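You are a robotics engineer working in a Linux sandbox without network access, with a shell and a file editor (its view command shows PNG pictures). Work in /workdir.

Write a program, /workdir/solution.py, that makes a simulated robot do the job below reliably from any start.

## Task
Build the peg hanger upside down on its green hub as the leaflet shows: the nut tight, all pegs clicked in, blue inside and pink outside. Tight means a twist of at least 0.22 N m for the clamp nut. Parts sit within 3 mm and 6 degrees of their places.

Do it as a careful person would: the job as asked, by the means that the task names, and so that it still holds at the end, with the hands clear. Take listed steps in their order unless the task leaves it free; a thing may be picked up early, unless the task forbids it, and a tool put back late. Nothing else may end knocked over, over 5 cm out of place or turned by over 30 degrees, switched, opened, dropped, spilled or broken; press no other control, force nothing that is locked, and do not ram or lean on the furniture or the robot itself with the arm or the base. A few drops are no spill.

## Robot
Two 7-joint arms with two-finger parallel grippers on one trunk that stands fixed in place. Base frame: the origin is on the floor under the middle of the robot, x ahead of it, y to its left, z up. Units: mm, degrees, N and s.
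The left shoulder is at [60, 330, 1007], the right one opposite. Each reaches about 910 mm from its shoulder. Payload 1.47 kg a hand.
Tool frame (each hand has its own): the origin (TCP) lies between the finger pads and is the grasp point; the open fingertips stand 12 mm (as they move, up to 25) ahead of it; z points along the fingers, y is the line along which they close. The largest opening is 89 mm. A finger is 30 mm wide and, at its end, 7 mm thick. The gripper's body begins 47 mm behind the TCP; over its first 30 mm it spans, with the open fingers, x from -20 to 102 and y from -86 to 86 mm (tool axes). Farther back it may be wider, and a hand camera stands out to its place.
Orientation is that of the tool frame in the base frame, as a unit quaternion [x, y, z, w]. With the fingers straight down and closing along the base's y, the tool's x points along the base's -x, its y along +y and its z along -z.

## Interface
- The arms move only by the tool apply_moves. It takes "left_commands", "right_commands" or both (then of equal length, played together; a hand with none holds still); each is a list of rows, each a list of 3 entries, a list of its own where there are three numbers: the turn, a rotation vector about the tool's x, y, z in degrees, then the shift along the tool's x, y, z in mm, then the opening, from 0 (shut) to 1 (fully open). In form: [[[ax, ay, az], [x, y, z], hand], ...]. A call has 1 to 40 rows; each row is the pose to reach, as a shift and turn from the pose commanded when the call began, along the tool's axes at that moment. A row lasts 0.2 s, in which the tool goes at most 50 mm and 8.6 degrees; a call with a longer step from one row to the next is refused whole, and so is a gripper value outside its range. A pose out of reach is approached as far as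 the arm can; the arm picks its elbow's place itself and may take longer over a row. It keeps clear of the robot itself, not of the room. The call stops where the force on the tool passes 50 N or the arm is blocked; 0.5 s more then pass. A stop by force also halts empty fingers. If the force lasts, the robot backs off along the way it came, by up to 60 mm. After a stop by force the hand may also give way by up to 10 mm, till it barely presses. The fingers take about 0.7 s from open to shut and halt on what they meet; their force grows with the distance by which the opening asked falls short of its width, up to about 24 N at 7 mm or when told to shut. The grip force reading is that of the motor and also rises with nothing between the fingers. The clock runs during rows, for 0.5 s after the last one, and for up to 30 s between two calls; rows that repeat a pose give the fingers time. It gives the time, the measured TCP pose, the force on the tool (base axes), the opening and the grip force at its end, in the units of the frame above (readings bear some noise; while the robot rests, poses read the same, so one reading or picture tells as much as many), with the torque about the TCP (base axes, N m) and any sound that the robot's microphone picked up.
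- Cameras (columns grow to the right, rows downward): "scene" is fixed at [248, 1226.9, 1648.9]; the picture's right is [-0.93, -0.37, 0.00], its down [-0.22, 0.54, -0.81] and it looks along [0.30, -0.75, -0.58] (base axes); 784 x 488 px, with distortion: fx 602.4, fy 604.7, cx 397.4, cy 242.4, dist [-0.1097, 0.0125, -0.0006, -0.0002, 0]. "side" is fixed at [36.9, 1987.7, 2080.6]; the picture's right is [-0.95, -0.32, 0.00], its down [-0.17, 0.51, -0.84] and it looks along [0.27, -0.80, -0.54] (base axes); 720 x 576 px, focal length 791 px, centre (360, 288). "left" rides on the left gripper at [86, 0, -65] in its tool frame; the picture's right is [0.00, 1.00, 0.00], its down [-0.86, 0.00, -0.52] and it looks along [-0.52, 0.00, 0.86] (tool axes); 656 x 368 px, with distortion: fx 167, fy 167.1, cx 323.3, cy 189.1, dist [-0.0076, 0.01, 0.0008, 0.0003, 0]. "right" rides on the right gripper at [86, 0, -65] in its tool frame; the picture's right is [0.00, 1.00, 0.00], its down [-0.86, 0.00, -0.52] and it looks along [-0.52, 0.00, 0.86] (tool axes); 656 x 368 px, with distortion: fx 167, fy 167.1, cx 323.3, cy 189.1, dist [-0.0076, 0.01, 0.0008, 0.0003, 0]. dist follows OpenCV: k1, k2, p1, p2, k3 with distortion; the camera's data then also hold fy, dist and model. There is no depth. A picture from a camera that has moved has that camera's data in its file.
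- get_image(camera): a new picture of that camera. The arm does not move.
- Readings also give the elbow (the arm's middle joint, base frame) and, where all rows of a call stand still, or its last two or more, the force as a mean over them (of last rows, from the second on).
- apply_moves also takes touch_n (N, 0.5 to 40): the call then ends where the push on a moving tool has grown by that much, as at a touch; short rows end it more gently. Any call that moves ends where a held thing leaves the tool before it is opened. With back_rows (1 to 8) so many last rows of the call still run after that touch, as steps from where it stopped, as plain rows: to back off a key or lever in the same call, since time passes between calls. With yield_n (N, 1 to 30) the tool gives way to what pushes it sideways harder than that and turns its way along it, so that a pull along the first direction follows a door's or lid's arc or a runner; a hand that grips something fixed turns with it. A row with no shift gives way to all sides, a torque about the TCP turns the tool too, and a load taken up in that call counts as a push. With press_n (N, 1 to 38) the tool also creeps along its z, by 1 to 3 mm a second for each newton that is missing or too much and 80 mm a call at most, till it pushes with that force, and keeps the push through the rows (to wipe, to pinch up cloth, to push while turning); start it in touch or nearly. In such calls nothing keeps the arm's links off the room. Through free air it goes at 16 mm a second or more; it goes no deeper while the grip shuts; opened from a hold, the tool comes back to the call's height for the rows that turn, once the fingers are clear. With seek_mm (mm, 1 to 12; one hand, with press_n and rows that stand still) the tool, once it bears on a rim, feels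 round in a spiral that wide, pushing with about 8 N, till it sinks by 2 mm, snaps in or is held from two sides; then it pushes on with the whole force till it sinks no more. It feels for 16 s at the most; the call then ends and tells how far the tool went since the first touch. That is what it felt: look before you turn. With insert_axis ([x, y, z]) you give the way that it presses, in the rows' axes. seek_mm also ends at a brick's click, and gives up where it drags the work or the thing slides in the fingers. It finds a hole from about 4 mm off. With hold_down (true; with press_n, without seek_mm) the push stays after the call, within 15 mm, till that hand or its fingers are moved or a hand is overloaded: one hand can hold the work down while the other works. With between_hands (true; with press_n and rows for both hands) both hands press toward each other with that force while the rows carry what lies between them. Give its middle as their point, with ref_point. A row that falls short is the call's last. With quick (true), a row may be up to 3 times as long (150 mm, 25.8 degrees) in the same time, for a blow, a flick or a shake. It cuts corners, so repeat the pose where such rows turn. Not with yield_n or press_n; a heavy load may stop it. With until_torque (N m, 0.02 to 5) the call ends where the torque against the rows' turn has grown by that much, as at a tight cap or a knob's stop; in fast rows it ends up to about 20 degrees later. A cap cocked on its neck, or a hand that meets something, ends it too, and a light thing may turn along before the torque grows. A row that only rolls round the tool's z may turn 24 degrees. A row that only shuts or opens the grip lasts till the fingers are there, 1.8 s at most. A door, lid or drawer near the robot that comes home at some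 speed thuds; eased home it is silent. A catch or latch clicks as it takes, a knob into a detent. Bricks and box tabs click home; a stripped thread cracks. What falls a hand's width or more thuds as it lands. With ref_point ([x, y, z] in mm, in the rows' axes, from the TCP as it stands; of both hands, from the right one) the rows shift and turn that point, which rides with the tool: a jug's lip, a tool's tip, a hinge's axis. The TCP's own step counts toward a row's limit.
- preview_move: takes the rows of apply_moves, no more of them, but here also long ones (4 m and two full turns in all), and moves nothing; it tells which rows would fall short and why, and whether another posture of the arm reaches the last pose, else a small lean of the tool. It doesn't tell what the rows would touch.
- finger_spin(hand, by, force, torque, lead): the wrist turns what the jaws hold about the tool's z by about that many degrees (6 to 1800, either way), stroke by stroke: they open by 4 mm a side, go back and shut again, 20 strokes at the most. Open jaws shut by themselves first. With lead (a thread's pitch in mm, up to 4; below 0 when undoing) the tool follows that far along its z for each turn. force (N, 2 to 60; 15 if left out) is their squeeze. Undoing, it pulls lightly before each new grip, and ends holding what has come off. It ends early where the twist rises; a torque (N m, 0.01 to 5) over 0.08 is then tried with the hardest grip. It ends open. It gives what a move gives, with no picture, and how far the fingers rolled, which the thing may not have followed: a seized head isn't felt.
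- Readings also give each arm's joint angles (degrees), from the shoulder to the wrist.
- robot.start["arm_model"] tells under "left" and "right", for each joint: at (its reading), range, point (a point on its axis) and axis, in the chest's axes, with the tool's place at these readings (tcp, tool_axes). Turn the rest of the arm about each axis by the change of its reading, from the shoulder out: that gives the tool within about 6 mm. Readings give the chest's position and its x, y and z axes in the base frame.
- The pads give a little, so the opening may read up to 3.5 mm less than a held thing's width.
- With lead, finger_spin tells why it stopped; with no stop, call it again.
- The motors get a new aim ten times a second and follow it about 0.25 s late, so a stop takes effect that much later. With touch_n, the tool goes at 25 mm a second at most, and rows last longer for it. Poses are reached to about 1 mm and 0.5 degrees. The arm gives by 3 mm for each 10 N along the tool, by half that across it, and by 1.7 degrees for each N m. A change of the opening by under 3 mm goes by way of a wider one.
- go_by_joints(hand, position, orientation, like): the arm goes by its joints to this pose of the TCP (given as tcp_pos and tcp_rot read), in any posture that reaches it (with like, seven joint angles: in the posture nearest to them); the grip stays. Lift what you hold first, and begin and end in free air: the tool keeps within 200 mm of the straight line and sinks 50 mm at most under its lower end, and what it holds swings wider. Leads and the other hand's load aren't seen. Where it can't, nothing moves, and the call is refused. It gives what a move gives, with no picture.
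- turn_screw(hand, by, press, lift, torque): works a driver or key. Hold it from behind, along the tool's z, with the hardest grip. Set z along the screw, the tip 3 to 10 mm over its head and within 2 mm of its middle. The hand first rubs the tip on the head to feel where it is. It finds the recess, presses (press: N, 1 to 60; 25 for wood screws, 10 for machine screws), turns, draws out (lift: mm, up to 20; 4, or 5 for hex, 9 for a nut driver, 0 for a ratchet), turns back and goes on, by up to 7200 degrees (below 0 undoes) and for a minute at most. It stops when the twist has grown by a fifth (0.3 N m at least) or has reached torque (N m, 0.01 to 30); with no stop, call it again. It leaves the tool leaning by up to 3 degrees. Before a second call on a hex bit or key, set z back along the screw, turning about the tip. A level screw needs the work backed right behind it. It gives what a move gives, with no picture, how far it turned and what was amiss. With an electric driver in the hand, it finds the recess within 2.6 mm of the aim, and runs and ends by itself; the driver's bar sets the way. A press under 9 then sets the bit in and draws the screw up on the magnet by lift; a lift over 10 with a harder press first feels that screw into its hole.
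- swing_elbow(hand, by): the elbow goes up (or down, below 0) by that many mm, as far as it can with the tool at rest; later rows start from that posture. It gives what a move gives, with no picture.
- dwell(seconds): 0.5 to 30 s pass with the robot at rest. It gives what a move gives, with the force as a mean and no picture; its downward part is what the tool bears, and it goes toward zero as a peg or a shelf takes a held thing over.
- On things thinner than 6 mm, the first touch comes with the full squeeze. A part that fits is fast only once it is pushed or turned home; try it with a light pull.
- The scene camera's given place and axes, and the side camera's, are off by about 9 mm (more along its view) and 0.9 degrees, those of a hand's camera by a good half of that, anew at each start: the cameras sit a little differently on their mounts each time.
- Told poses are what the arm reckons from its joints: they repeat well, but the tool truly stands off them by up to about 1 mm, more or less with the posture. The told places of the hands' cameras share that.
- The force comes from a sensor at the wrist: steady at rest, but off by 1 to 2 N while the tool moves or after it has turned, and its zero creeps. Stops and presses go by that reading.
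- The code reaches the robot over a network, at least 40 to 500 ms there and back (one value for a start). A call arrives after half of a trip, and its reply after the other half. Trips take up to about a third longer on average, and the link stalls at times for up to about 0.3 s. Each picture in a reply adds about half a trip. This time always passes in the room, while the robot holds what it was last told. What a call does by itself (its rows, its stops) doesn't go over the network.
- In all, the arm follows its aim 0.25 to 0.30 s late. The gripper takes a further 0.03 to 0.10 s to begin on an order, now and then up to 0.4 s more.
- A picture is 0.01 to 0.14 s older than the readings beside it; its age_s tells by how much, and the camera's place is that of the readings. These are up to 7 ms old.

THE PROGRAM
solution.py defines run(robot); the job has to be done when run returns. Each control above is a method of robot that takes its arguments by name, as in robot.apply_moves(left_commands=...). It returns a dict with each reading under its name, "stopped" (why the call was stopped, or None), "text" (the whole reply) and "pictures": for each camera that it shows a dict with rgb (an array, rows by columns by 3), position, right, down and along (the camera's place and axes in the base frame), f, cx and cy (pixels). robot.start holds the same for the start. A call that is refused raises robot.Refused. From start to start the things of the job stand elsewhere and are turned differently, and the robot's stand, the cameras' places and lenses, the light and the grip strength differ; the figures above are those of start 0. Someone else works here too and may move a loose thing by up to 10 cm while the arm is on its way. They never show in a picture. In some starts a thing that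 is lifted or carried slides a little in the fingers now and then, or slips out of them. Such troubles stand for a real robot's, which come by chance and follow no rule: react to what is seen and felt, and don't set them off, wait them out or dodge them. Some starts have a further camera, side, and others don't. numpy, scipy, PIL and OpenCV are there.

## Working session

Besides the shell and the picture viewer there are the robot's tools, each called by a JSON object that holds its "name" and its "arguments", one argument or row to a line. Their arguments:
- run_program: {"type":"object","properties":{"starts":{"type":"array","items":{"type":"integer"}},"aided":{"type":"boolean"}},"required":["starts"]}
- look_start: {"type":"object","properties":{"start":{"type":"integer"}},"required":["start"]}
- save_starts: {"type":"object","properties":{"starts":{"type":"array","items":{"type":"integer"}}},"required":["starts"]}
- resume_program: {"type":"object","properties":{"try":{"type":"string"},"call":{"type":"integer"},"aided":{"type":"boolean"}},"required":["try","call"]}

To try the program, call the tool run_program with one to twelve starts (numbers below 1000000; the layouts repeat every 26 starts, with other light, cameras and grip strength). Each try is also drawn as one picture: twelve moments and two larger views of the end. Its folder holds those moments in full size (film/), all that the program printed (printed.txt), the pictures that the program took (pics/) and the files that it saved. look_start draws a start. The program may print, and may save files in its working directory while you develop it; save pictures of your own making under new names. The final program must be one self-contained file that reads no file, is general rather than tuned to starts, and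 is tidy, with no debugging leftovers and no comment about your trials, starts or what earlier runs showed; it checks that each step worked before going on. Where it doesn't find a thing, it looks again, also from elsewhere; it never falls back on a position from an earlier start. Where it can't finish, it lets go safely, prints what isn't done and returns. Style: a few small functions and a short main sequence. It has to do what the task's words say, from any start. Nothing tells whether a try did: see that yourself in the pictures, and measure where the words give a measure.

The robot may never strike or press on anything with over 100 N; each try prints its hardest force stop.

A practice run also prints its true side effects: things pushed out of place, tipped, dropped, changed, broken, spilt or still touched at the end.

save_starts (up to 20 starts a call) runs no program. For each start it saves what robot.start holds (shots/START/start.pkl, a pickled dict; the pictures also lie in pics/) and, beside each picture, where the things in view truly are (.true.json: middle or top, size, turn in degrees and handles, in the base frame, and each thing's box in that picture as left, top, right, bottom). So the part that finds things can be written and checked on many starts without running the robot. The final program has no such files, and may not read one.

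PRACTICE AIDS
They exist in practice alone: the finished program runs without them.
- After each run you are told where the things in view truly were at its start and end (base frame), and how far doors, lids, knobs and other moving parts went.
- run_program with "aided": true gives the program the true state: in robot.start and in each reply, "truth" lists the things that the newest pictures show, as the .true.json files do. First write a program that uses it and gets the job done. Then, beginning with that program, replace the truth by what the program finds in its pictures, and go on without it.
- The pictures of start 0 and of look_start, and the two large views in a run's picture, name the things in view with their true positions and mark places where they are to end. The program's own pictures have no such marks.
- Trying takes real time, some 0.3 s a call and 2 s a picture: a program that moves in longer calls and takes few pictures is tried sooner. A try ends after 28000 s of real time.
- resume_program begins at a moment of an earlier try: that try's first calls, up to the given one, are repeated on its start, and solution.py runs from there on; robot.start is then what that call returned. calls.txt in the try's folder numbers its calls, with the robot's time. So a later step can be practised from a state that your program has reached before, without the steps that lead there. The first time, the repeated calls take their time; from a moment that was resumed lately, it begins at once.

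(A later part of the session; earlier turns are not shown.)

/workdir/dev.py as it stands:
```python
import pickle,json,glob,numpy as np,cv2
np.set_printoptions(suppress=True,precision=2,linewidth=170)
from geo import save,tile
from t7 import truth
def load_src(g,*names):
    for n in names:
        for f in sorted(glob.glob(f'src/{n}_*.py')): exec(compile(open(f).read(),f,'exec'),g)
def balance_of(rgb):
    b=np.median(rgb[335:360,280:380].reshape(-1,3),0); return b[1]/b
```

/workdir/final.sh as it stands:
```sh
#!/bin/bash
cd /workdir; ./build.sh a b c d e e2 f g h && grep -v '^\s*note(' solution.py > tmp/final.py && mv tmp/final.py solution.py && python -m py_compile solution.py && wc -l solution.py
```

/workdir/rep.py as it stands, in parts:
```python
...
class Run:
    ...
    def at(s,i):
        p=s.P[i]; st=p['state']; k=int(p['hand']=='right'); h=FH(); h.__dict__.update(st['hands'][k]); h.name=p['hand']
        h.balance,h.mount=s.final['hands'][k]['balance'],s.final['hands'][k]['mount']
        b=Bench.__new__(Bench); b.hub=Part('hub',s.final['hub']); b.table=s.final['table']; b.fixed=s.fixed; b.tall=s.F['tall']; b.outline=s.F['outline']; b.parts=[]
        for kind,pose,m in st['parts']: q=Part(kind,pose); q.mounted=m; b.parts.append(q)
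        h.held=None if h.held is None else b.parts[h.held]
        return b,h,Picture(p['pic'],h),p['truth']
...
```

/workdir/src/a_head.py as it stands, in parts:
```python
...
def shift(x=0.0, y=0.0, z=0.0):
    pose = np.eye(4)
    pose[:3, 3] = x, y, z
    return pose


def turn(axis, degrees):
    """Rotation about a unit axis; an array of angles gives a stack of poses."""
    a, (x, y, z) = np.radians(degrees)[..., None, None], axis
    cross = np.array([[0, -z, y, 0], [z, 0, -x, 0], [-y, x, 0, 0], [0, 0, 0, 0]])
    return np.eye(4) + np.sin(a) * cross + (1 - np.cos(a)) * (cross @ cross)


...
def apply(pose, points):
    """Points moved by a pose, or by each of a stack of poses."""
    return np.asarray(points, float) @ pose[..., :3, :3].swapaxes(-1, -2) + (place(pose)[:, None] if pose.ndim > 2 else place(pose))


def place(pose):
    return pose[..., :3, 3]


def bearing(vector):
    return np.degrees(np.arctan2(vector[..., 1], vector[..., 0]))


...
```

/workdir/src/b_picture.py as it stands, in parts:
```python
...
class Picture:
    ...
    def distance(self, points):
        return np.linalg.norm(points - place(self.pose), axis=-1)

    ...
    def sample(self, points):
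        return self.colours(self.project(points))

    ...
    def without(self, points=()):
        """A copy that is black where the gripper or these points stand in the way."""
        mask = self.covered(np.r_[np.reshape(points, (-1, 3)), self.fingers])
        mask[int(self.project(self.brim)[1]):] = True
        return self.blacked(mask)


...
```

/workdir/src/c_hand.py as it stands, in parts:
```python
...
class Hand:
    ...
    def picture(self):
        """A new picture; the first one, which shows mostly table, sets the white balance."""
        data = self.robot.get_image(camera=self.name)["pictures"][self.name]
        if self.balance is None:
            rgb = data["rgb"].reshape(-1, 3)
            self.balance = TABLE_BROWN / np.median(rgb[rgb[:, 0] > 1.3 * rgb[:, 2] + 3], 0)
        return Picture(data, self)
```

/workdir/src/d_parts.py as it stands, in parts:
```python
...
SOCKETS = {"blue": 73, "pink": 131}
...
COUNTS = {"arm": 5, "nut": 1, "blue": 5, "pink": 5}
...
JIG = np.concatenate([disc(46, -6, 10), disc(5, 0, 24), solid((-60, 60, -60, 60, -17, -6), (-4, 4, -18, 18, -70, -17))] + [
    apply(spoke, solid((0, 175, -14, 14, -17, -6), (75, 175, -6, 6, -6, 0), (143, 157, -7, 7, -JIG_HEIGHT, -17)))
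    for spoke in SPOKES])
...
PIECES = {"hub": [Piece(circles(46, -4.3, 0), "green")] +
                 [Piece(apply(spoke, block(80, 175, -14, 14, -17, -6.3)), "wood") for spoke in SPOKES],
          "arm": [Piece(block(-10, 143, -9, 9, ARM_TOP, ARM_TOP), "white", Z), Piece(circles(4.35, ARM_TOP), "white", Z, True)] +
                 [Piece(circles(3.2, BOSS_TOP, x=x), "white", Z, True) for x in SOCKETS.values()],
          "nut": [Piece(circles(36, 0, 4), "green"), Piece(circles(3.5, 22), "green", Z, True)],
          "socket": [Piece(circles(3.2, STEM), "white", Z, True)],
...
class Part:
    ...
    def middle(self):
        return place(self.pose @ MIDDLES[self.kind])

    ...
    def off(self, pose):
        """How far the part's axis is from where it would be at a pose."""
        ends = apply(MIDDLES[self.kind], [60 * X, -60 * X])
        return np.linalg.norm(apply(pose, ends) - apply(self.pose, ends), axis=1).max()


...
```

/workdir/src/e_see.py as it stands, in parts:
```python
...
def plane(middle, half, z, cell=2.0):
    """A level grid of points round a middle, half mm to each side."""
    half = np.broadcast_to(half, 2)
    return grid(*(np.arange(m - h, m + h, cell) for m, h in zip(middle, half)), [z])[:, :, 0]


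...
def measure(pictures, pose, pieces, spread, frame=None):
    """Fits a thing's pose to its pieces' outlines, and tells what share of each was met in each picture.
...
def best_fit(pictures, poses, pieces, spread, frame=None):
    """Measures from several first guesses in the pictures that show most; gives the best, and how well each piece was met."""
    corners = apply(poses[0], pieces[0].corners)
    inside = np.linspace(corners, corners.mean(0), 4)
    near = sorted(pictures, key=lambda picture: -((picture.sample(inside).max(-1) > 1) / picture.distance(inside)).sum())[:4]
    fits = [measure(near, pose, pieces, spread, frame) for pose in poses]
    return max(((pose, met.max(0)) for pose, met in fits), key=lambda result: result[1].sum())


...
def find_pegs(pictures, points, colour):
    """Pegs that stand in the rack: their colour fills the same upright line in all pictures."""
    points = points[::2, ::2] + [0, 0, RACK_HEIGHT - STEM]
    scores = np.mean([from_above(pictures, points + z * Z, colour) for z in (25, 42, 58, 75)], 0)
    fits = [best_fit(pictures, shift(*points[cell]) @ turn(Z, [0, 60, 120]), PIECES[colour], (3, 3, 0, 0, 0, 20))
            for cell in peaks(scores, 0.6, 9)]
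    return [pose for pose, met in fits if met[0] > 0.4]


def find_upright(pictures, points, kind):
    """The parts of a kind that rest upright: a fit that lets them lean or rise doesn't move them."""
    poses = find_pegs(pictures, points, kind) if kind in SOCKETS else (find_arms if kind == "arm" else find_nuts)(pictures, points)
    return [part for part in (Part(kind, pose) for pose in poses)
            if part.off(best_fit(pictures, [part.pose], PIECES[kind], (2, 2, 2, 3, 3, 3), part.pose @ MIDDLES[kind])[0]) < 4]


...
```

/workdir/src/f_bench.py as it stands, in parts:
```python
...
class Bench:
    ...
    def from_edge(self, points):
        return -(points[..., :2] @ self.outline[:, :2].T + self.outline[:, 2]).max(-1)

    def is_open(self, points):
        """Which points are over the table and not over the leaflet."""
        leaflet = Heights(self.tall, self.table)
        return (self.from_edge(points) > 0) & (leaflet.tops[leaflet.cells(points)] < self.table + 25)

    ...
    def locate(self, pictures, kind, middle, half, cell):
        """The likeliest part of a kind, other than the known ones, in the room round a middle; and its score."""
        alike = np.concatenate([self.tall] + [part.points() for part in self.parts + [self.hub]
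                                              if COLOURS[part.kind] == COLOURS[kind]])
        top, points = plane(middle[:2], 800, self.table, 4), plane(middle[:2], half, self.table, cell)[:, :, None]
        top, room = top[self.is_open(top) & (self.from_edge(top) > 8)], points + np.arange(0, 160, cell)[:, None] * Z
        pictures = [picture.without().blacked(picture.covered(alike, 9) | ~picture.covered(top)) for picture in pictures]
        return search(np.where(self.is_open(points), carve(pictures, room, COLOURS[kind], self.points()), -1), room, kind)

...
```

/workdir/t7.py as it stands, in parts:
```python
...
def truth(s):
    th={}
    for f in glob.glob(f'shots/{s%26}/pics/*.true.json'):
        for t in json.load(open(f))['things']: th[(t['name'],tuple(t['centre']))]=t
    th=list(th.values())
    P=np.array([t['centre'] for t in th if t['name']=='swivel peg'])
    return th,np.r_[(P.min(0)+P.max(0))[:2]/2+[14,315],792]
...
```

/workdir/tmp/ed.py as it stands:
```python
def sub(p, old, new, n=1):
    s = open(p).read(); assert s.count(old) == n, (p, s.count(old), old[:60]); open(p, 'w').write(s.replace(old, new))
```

View /workdir/tmp/a.png

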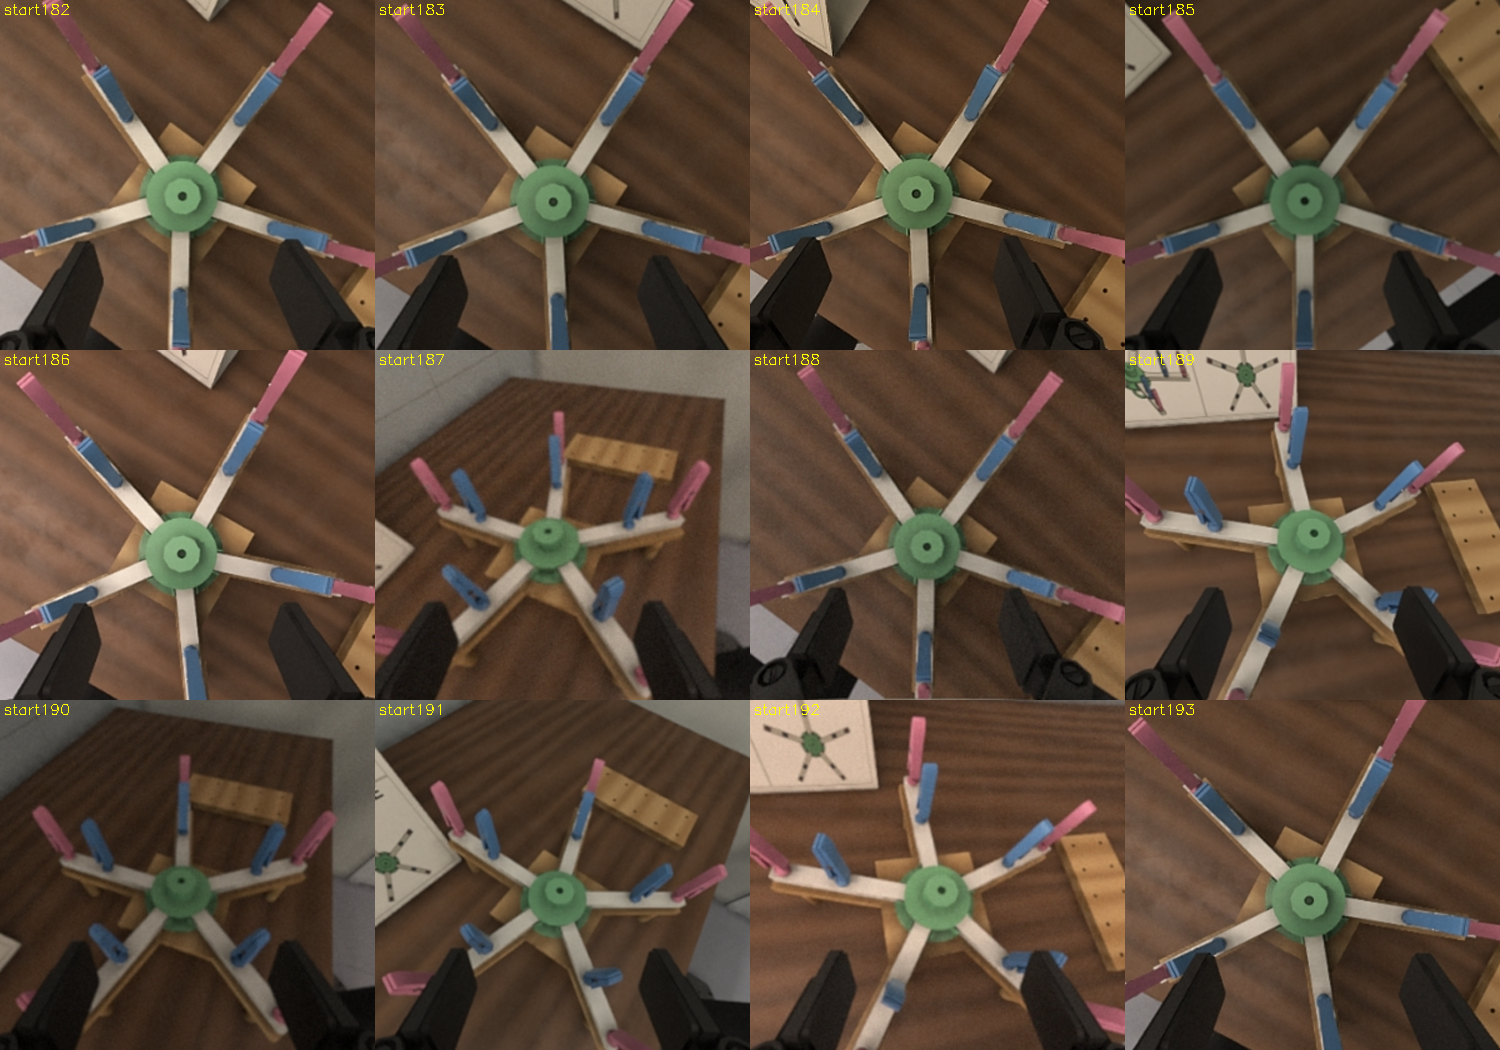

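```bash
cd /workdir; export OMP_NUM_THREADS=1; cat > t101.py <<'E'
# yaw errors of rack pegs in the first survey, with different ways of choosing among the fits
from rep import *
import sys,glob
for d in sorted(glob.glob('runs/03[567]_*'))[int(sys.argv[1])::2]:
    r=Run(d[5:]); k=next((i for i,p in enumerate(r.P) if len(p['state']['parts'])>=16),None)
    if k is None or k>45: continue
    pics=[r.at(i)[2] for i in range(k)]; b=r.at(k)[0]
    hub=pics[:4]; byhand={n:[p for p in pics[:18] if p.hand.name==n] for n in('right','left')}
    use=[p for v in byhand.values() for p in v[:4]+v[-1:]]+pics[18:26]
    clear=[p.without(apply(b.hub.pose,JIG)) for p in use]; line=d[5:]; E=[]
    for part in b.parts:
        if part.kind not in SOCKETS: continue
        poses=shift(*(place(part.pose)/[4,4,1e-3]).round()*[4,4,1e-3])@turn(Z,[0,60,120])@turn(Z,float(np.random.default_rng(len(E)).uniform(0,60))*int(sys.argv[2])); pieces=PIECES[part.kind]
        corners = apply(poses[0], pieces[0].corners); inside = np.linspace(corners, corners.mean(0), 4)
        near = sorted(clear, key=lambda picture: -((picture.sample(inside).max(-1) > 1) / picture.distance(inside)).sum())
        e=[]
        for n in (4,7):
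            fits=[measure(near[:n],p,pieces,(3,3,0,0,0,20)) for p in poses]
            e+=[(bearing(max(fits,key=key)[0][:3,0])+90)%180-90 for key in (lambda f:f[1].max(0).sum(),lambda f:f[1].sum())]
        E.append(e)
    print(line,np.abs(E).max(0).round(),np.abs(E).mean(0).round(1),flush=True)
E
(python t101.py 0 1 > tmp/y0.txt 2>&1 &); python t101.py 1 1 > tmp/y1.txt 2>&1; sleep 15; cat tmp/y0.txt tmp/y1.txt
```

```text
035_start108 [13.  9. 13. 13.] [4.3 4.1 4.8 4.8]
035_start114 [10. 13. 10. 10.] [3.9 3.7 4.1 4.1]
035_start116 [14. 14. 20. 16.] [4.1 3.8 7.  6.6]
035_start119 [14. 16. 10. 13.] [4.7 4.9 4.8 5.2]
035_start122 [12. 12. 18. 18.] [3.  3.  7.4 7.6]
035_start128 [ 7.  7. 13. 13.] [2.7 2.7 6.3 5.8]
036_start130 [ 3.  3. 27.  7.] [1.8 1.8 6.4 4. ]
036_start132 [11. 11. 12. 12.] [3.4 3.3 3.6 3.6]
036_start136 [12. 12.  8.  8.] [4.5 4.8 4.7 4.7]
036_start138 [40. 16. 21. 21.] [7.4 4.9 6.8 6.8]
036_start142 [ 8.  8. 29. 15.] [3.6 3.3 7.2 5. ]
036_start150 [32. 10. 13. 13.] [7.3 3.7 6.6 6.5]
037_start159 [44. 44. 19. 12.] [6.9 6.9 6.6 4.6]
037_start168 [15. 15. 23. 20.] [ 3.7  4.4 10.7 10.2]
037_start172 [31. 31. 64. 13.] [ 4.2  4.2 11.7  5.5]
037_start175 [ 8.  9. 12. 12.] [3.1 3.6 5.  5. ]
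037_start177 [15. 16. 10. 10.] [4.6 5.1 3.9 3.9]
037_start180 [41. 11.  8.  9.] [6.6 4.1 3.9 4.1]
035_start109 [85. 22. 42.  9.] [10.5  4.2  8.7  4.3]
035_start115 [58. 11. 36. 83.] [11.8  3.9 10.4 15.6]
035_start118 [44.  8. 18. 18.] [8.  3.7 5.8 5.8]
035_start120 [84. 34. 12. 12.] [10.   5.   5.2  5.6]
035_start123 [ 7.  8. 11. 11.] [3.9 4.1 5.2 5.2]
035_start129 [10. 10. 10. 10.] [3.7 3.6 5.5 5.4]
036_start131 [14. 14. 12. 12.] [5.5 5.5 5.1 5.1]
036_start137 [ 7.  6. 17. 17.] [2.5 2.  6.4 6.4]
036_start139 [ 9.  9. 23. 23.] [3.3 3.3 9.  7.6]
036_start143 [13.  7.  9. 13.] [4.  3.  4.4 5.3]
036_start152 [11. 14. 22. 22.] [3.4 3.6 6.2 6.5]
037_start167 [ 4.  4. 31. 31.] [1.9 1.9 7.4 7.4]
037_start171 [ 8.  8. 13. 13.] [3.9 3.7 5.3 5.3]
037_start173 [ 6.  6. 10. 10.] [3.5 3.6 5.7 5.7]
037_start176 [9. 9. 9. 9.] [3.2 3.6 5.3 5.3]
037_start179 [15. 15.  9.  9.] [4.1 3.7 4.2 4.4]
037_start181 [ 8.  8. 23. 23.] [3.3 2.8 6.3 6.3]
```

```bash
cd /workdir; export OMP_NUM_THREADS=1; python - <<'E'
import sys; sys.path.insert(0,'tmp')
from ed import sub
sub('src/e_see.py','''    fits = [measure(near, pose, pieces, spread, frame) for pose in poses]
    return max(((pose, met.max(0)) for pose, met in fits), key=lambda result: result[1].sum())
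''','''    pose, met = max((measure(near, pose, pieces, spread, frame) for pose in poses), key=lambda result: result[1].sum())
    return pose, met.max(0)
''')
sub('src/e_see.py','turn(Z, [0, 60, 120]), PIECES[colour]','turn(Z, range(0, 180, 30)), PIECES[colour]')
E
cat > t102.py <<'E'
# replays of whole surveys: new finder against the state that the run had
from rep import *
import sys,glob
for d in sorted(glob.glob('runs/03[567]_*'))[int(sys.argv[1])::2]:
    r=Run(d[5:]); k=next((i for i,p in enumerate(r.P) if len(p['state']['parts'])>=16),None)
    if k is None or k>45: continue
    pics=[r.at(i)[2] for i in range(k)]; b=r.at(k)[0]
    byhand={n:[p for p in pics[:18] if p.hand.name==n] for n in('right','left')}
    use=[p for v in byhand.values() for p in v[:4]+v[-1:]]+pics[18:]
    clear=[p.without(apply(b.hub.pose,JIG)) for p in use]; points=plane(place(b.hub.pose)[:2]+50,(330,720),b.table); line=f'{d[5:]} {k}'; Y_=[]
    for kind in COUNTS:
        f=[p for p in find_upright(clear,points,kind) if b.is_open(p.middle())]
        line+=f' {kind} {len(f)} {max(min(p.off(q.pose) for q in b.parts if q.kind==kind) for p in f):.1f}'
        if kind in SOCKETS: Y_+=[(bearing(p.pose[:3,0])+90)%180-90 for p in f]
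    print(line,'yaw',np.abs(Y_).max().round(),flush=True)
E
(python t102.py 0 > tmp/y0.txt 2>&1 &); timeout 560 python t102.py 1 > tmp/y1.txt 2>&1; sleep 10; cat tmp/y0.txt tmp/y1.txt
```

```text
035_start108 26 arm 5 0.0 nut 1 0.0 blue 5 0.2 pink 5 0.2 yaw 9.0
035_start114 26 arm 5 0.0 nut 1 0.0 blue 5 0.1 pink 5 0.4 yaw 11.0
035_start116 26 arm 5 6.9 nut 1 0.0 blue 5 0.2 pink 5 0.0 yaw 10.0
035_start119 26 arm 5 0.1 nut 1 0.0 blue 5 0.0 pink 5 0.1 yaw 13.0
035_start122 26 arm 5 0.1 nut 1 0.0 blue 5 0.1 pink 5 0.0 yaw 12.0
035_start128 26 arm 5 0.0 nut 1 0.0 blue 5 0.1 pink 5 0.1 yaw 6.0
036_start130 26 arm 5 0.1 nut 1 0.0 blue 5 0.0 pink 5 0.1 yaw 3.0
036_start132 26 arm 5 0.0 nut 1 0.0 blue 5 0.1 pink 5 0.5 yaw 7.0
036_start136 26 arm 5 0.1 nut 1 0.0 blue 5 0.9 pink 5 0.7 yaw 16.0
036_start138 26 arm 5 0.0 nut 1 0.0 blue 5 0.2 pink 5 0.0 yaw 12.0
036_start142 42 arm 5 0.0 nut 1 0.0 blue 5 0.0 pink 5 0.0 yaw 6.0
036_start150 26 arm 5 0.0 nut 1 0.0 blue 5 0.1 pink 5 0.4 yaw 22.0
037_start159 26 arm 6 404.9 nut 1 0.0 blue 5 0.1 pink 5 0.1 yaw 7.0
037_start168 26 arm 5 0.0 nut 1 0.0 blue 5 0.0 pink 5 0.2 yaw 4.0
037_start172 26 arm 5 0.1 nut 1 0.0 blue 5 0.0 pink 5 0.4 yaw 5.0
037_start175 26 arm 5 0.0 nut 1 0.0 blue 5 0.0 pink 5 0.2 yaw 7.0
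035_start109 26 arm 5 0.0 nut 1 0.0 blue 5 0.0 pink 5 0.0 yaw 5.0
035_start115 26 arm 5 0.0 nut 1 0.0 blue 5 0.3 pink 5 0.4 yaw 9.0
035_start118 26 arm 5 0.0 nut 1 0.0 blue 5 0.0 pink 5 0.1 yaw 15.0
035_start120 26 arm 5 0.0 nut 1 0.0 blue 5 0.0 pink 5 0.4 yaw 6.0
035_start123 26 arm 5 0.0 nut 1 0.0 blue 5 0.1 pink 5 0.4 yaw 13.0
035_start129 26 arm 5 0.0 nut 1 0.0 blue 5 0.0 pink 5 0.0 yaw 5.0
036_start131 26 arm 5 0.1 nut 1 0.0 blue 5 0.0 pink 5 0.1 yaw 30.0
036_start137 26 arm 5 0.7 nut 1 0.0 blue 5 0.1 pink 5 0.0 yaw 6.0
036_start139 26 arm 5 0.0 nut 1 0.0 blue 5 0.1 pink 5 0.4 yaw 9.0
036_start143 26 arm 5 0.1 nut 1 0.0 blue 5 0.0 pink 5 0.3 yaw 4.0
036_start152 26 arm 5 0.0 nut 1 0.0 blue 5 0.1 pink 5 0.2 yaw 8.0
037_start167 26 arm 5 0.0 nut 1 0.0 blue 5 0.4 pink 5 0.0 yaw 4.0
037_start171 26 arm 5 0.0 nut 1 0.0 blue 5 0.0 pink 5 0.2 yaw 13.0
037_start173 26 arm 5 0.1 nut 1 0.0 blue 5 0.2 pink 5 0.0 yaw 9.0
037_start176 42 arm 5 0.0 nut 1 0.0 blue 5 0.4 pink 5 0.0 yaw 22.0
037_start179 26 arm 5 0.0 nut 1 0.0 blue 5 0.1 pink 5 1.3 yaw 6.0
037_start181 26 arm 5 0.0 nut 1 0.0 blue 5 0.1 pink 5 0.2 yaw 9.0
```

```bash
cd /workdir; export OMP_NUM_THREADS=1; cat > t103.py <<'E'
from rep import *
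import rep
new=rep.best_fit
def old(pictures, poses, pieces, spread, frame=None):
    corners = apply(poses[0], pieces[0].corners)
    inside = np.linspace(corners, corners.mean(0), 4)
    near = sorted(pictures, key=lambda picture: -((picture.sample(inside).max(-1) > 1) / picture.distance(inside)).sum())[:4]
    fits = [measure(near, pose, pieces, spread, frame) for pose in poses]
    return max(((pose, met.max(0)) for pose, met in fits), key=lambda result: result[1].sum())
for d in ('035_start116','037_start159'):
    r=Run(d); k=26; pics=[r.at(i)[2] for i in range(k)]; b=r.at(k)[0]
    byhand={n:[p for p in pics[:18] if p.hand.name==n] for n in('right','left')}
    use=[p for v in byhand.values() for p in v[:4]+v[-1:]]+pics[18:]
    clear=[p.without(apply(b.hub.pose,JIG)) for p in use]; points=plane(place(b.hub.pose)[:2]+50,(330,720),b.table)
    show=lambda ps:[(*p.middle()[:2].round(1).tolist(),round(bearing(p.pose[:3,0]))) for p in sorted(ps,key=lambda p:p.middle()[0]) if p.kind=='arm']
    print(d,'run',show(b.parts)); print('  true',sorted((*t['centre'][:2],t['yaw']) for t in truth(int(d.split('start')[1])%26)[0] if t['name']=='hanger arm'))
    for name,f in (('old',old),('new',new)):
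        rep.best_fit=f; print('  ',name,show([p for p in find_upright(clear,points,'arm') if b.is_open(p.middle())]))
E
python t103.py
```

```text
035_start116 run [(470.6, 488.9, -102), (476.5, 254.2, 98), (609.2, 191.5, -22), (679.7, 348.9, -44), (735.9, 121.1, 76)]
  true [(471.0, 489.0, -102.0), (476.0, 253.0, 97.0), (609.0, 190.0, -22.0), (679.0, 347.0, -44.0), (733.0, 113.0, 76.0)]
   old [(470.6, 488.9, -102), (476.5, 254.2, 98), (609.2, 191.5, -22), (679.7, 348.9, -44), (734.4, 114.4, 76)]
   new [(470.6, 488.9, -102), (476.5, 254.2, 98), (609.2, 191.5, -22), (679.7, 348.9, -44), (734.4, 114.4, 76)]
037_start159 run [(338.0, 467.8, 19), (379.2, 262.6, -6), (398.5, 168.3, 178), (490.5, 327.7, -97), (561.7, 181.5, 37)]
  true [(339.0, 467.0, 19.0), (380.0, 262.0, -6.0), (399.0, 168.0, 178.0), (491.0, 327.0, -97.0), (562.0, 181.0, 37.0)]
   old [(338.0, 467.8, 19), (379.2, 262.6, -6), (398.5, 168.3, 178), (490.5, 327.7, -97), (561.7, 181.5, 37)]
   new [(220.6, -101.6, 90), (338.0, 467.8, 19), (379.2, 262.6, -6), (398.5, 168.3, 178), (490.5, 327.7, -97), (561.7, 181.5, 37)]
```

```bash
cd /workdir; export OMP_NUM_THREADS=1; python - <<'E'
from rep import *
import glob
for d in sorted(glob.glob('runs/03[567]_*')):
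    r=Run(d[5:]); k=next((i for i,p in enumerate(r.P) if len(p['state']['parts'])>=16),None)
    if k is None or k>45: continue
    b=r.at(k)[0]; h=place(b.hub.pose)
    print(d[9:],'near edge at hub x -',round(float(b.from_edge(h))),'least',round(min(float(b.from_edge(p.middle())) for p in b.parts)), end=' | ')
    if '159' in d: print('PHANTOM',b.from_edge(np.array([220.6,-101.6,726])),end=' ')
E
```

```text
start108 near edge at hub x - 224 least 42 | start109 near edge at hub x - 224 least 67 | start114 near edge at hub x - 224 least 49 | start115 near edge at hub x - 224 least 28 | start116 near edge at hub x - 224 least 52 | start118 near edge at hub x - 224 least 85 | start119 near edge at hub x - 224 least 48 | start120 near edge at hub x - 224 least 104 | start122 near edge at hub x - 222 least 37 | start123 near edge at hub x - 224 least 65 | start128 near edge at hub x - 222 least 57 | start129 near edge at hub x - 222 least 56 | start130 near edge at hub x - 224 least 80 | start131 near edge at hub x - 224 least 57 | start132 near edge at hub x - 224 least 59 | start136 near edge at hub x - 222 least 37 | start137 near edge at hub x - 224 least 104 | start138 near edge at hub x - 224 least 86 | start139 near edge at hub x - 222 least 60 | start142 near edge at hub x - 222 least 51 | start143 near edge at hub x - 224 least 111 | start150 near edge at hub x - 222 least 92 | start152 near edge at hub x - 222 least 73 | start159 near edge at hub x - 222 least 111 | PHANTOM 0.06826171874999432 start167 near edge at hub x - 222 least 27 | start168 near edge at hub x - 222 least 51 | start171 near edge at hub x - 224 least 48 | start172 near edge at hub x - 224 least 104 | start173 near edge at hub x - 224 least 51 | start175 near edge at hub x - 224 least 64 | start176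 near edge at hub x - 222 least 93 | start177 near edge at hub x - 222 least 79 | start179 near edge at hub x - 224 least 38 | start180 near edge at hub x - 224 least 59 | start181 near edge at hub x - 222 least 56 | 
```

```bash
cd /workdir; export OMP_NUM_THREADS=1; python - <<'E'
import sys; sys.path.insert(0,'tmp')
from ed import sub
sub('src/f_bench.py','''"""Which points are over the table and not over the leaflet."""''','''"""Which points are over the table, off its very edge and not over the leaflet."""''')
sub('src/f_bench.py','(self.from_edge(points) > 0)','(self.from_edge(points) > 8)')
sub('src/f_bench.py','top[self.is_open(top) & (self.from_edge(top) > 8)]','top[self.is_open(top)]')
E
python t103.py | tail -2; ./final.sh; diff old/sol_040.py solution.py; cp solution.py old/sol_041.py; mkdir -p old/v3h; cp src/*.py old/v3h
```

```text
   old [(338.0, 467.8, 19), (379.2, 262.6, -6), (398.5, 168.3, 178), (490.5, 327.7, -97), (561.7, 181.5, 37)]
   new [(338.0, 467.8, 19), (379.2, 262.6, -6), (398.5, 168.3, 178), (490.5, 327.7, -97), (561.7, 181.5, 37)]
1627 solution.py
612,613c612,613
<     fits = [measure(near, pose, pieces, spread, frame) for pose in poses]
<     return max(((pose, met.max(0)) for pose, met in fits), key=lambda result: result[1].sum())
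---
>     pose, met = max((measure(near, pose, pieces, spread, frame) for pose in poses), key=lambda result: result[1].sum())
>     return pose, met.max(0)
660c660
<     fits = [best_fit(pictures, shift(*points[cell]) @ turn(Z, [0, 60, 120]), PIECES[colour], (3, 3, 0, 0, 0, 20))
---
>     fits = [best_fit(pictures, shift(*points[cell]) @ turn(Z, range(0, 180, 30)), PIECES[colour], (3, 3, 0, 0, 0, 20))
766c766
<         """Which points are over the table and not over the leaflet."""
---
>         """Which points are over the table, off its very edge and not over the leaflet."""
768c768
<         return (self.from_edge(points) > 0) & (leaflet.tops[leaflet.cells(points)] < self.table + 25)
---
>         return (self.from_edge(points) > 8) & (leaflet.tops[leaflet.cells(points)] < self.table + 25)
857c857
<         top, room = top[self.is_open(top) & (self.from_edge(top) > 8)], points + np.arange(0, 160, cell)[:, None] * Z
---
>         top, room = top[self.is_open(top)], points + np.arange(0, 160, cell)[:, None] * Z
```

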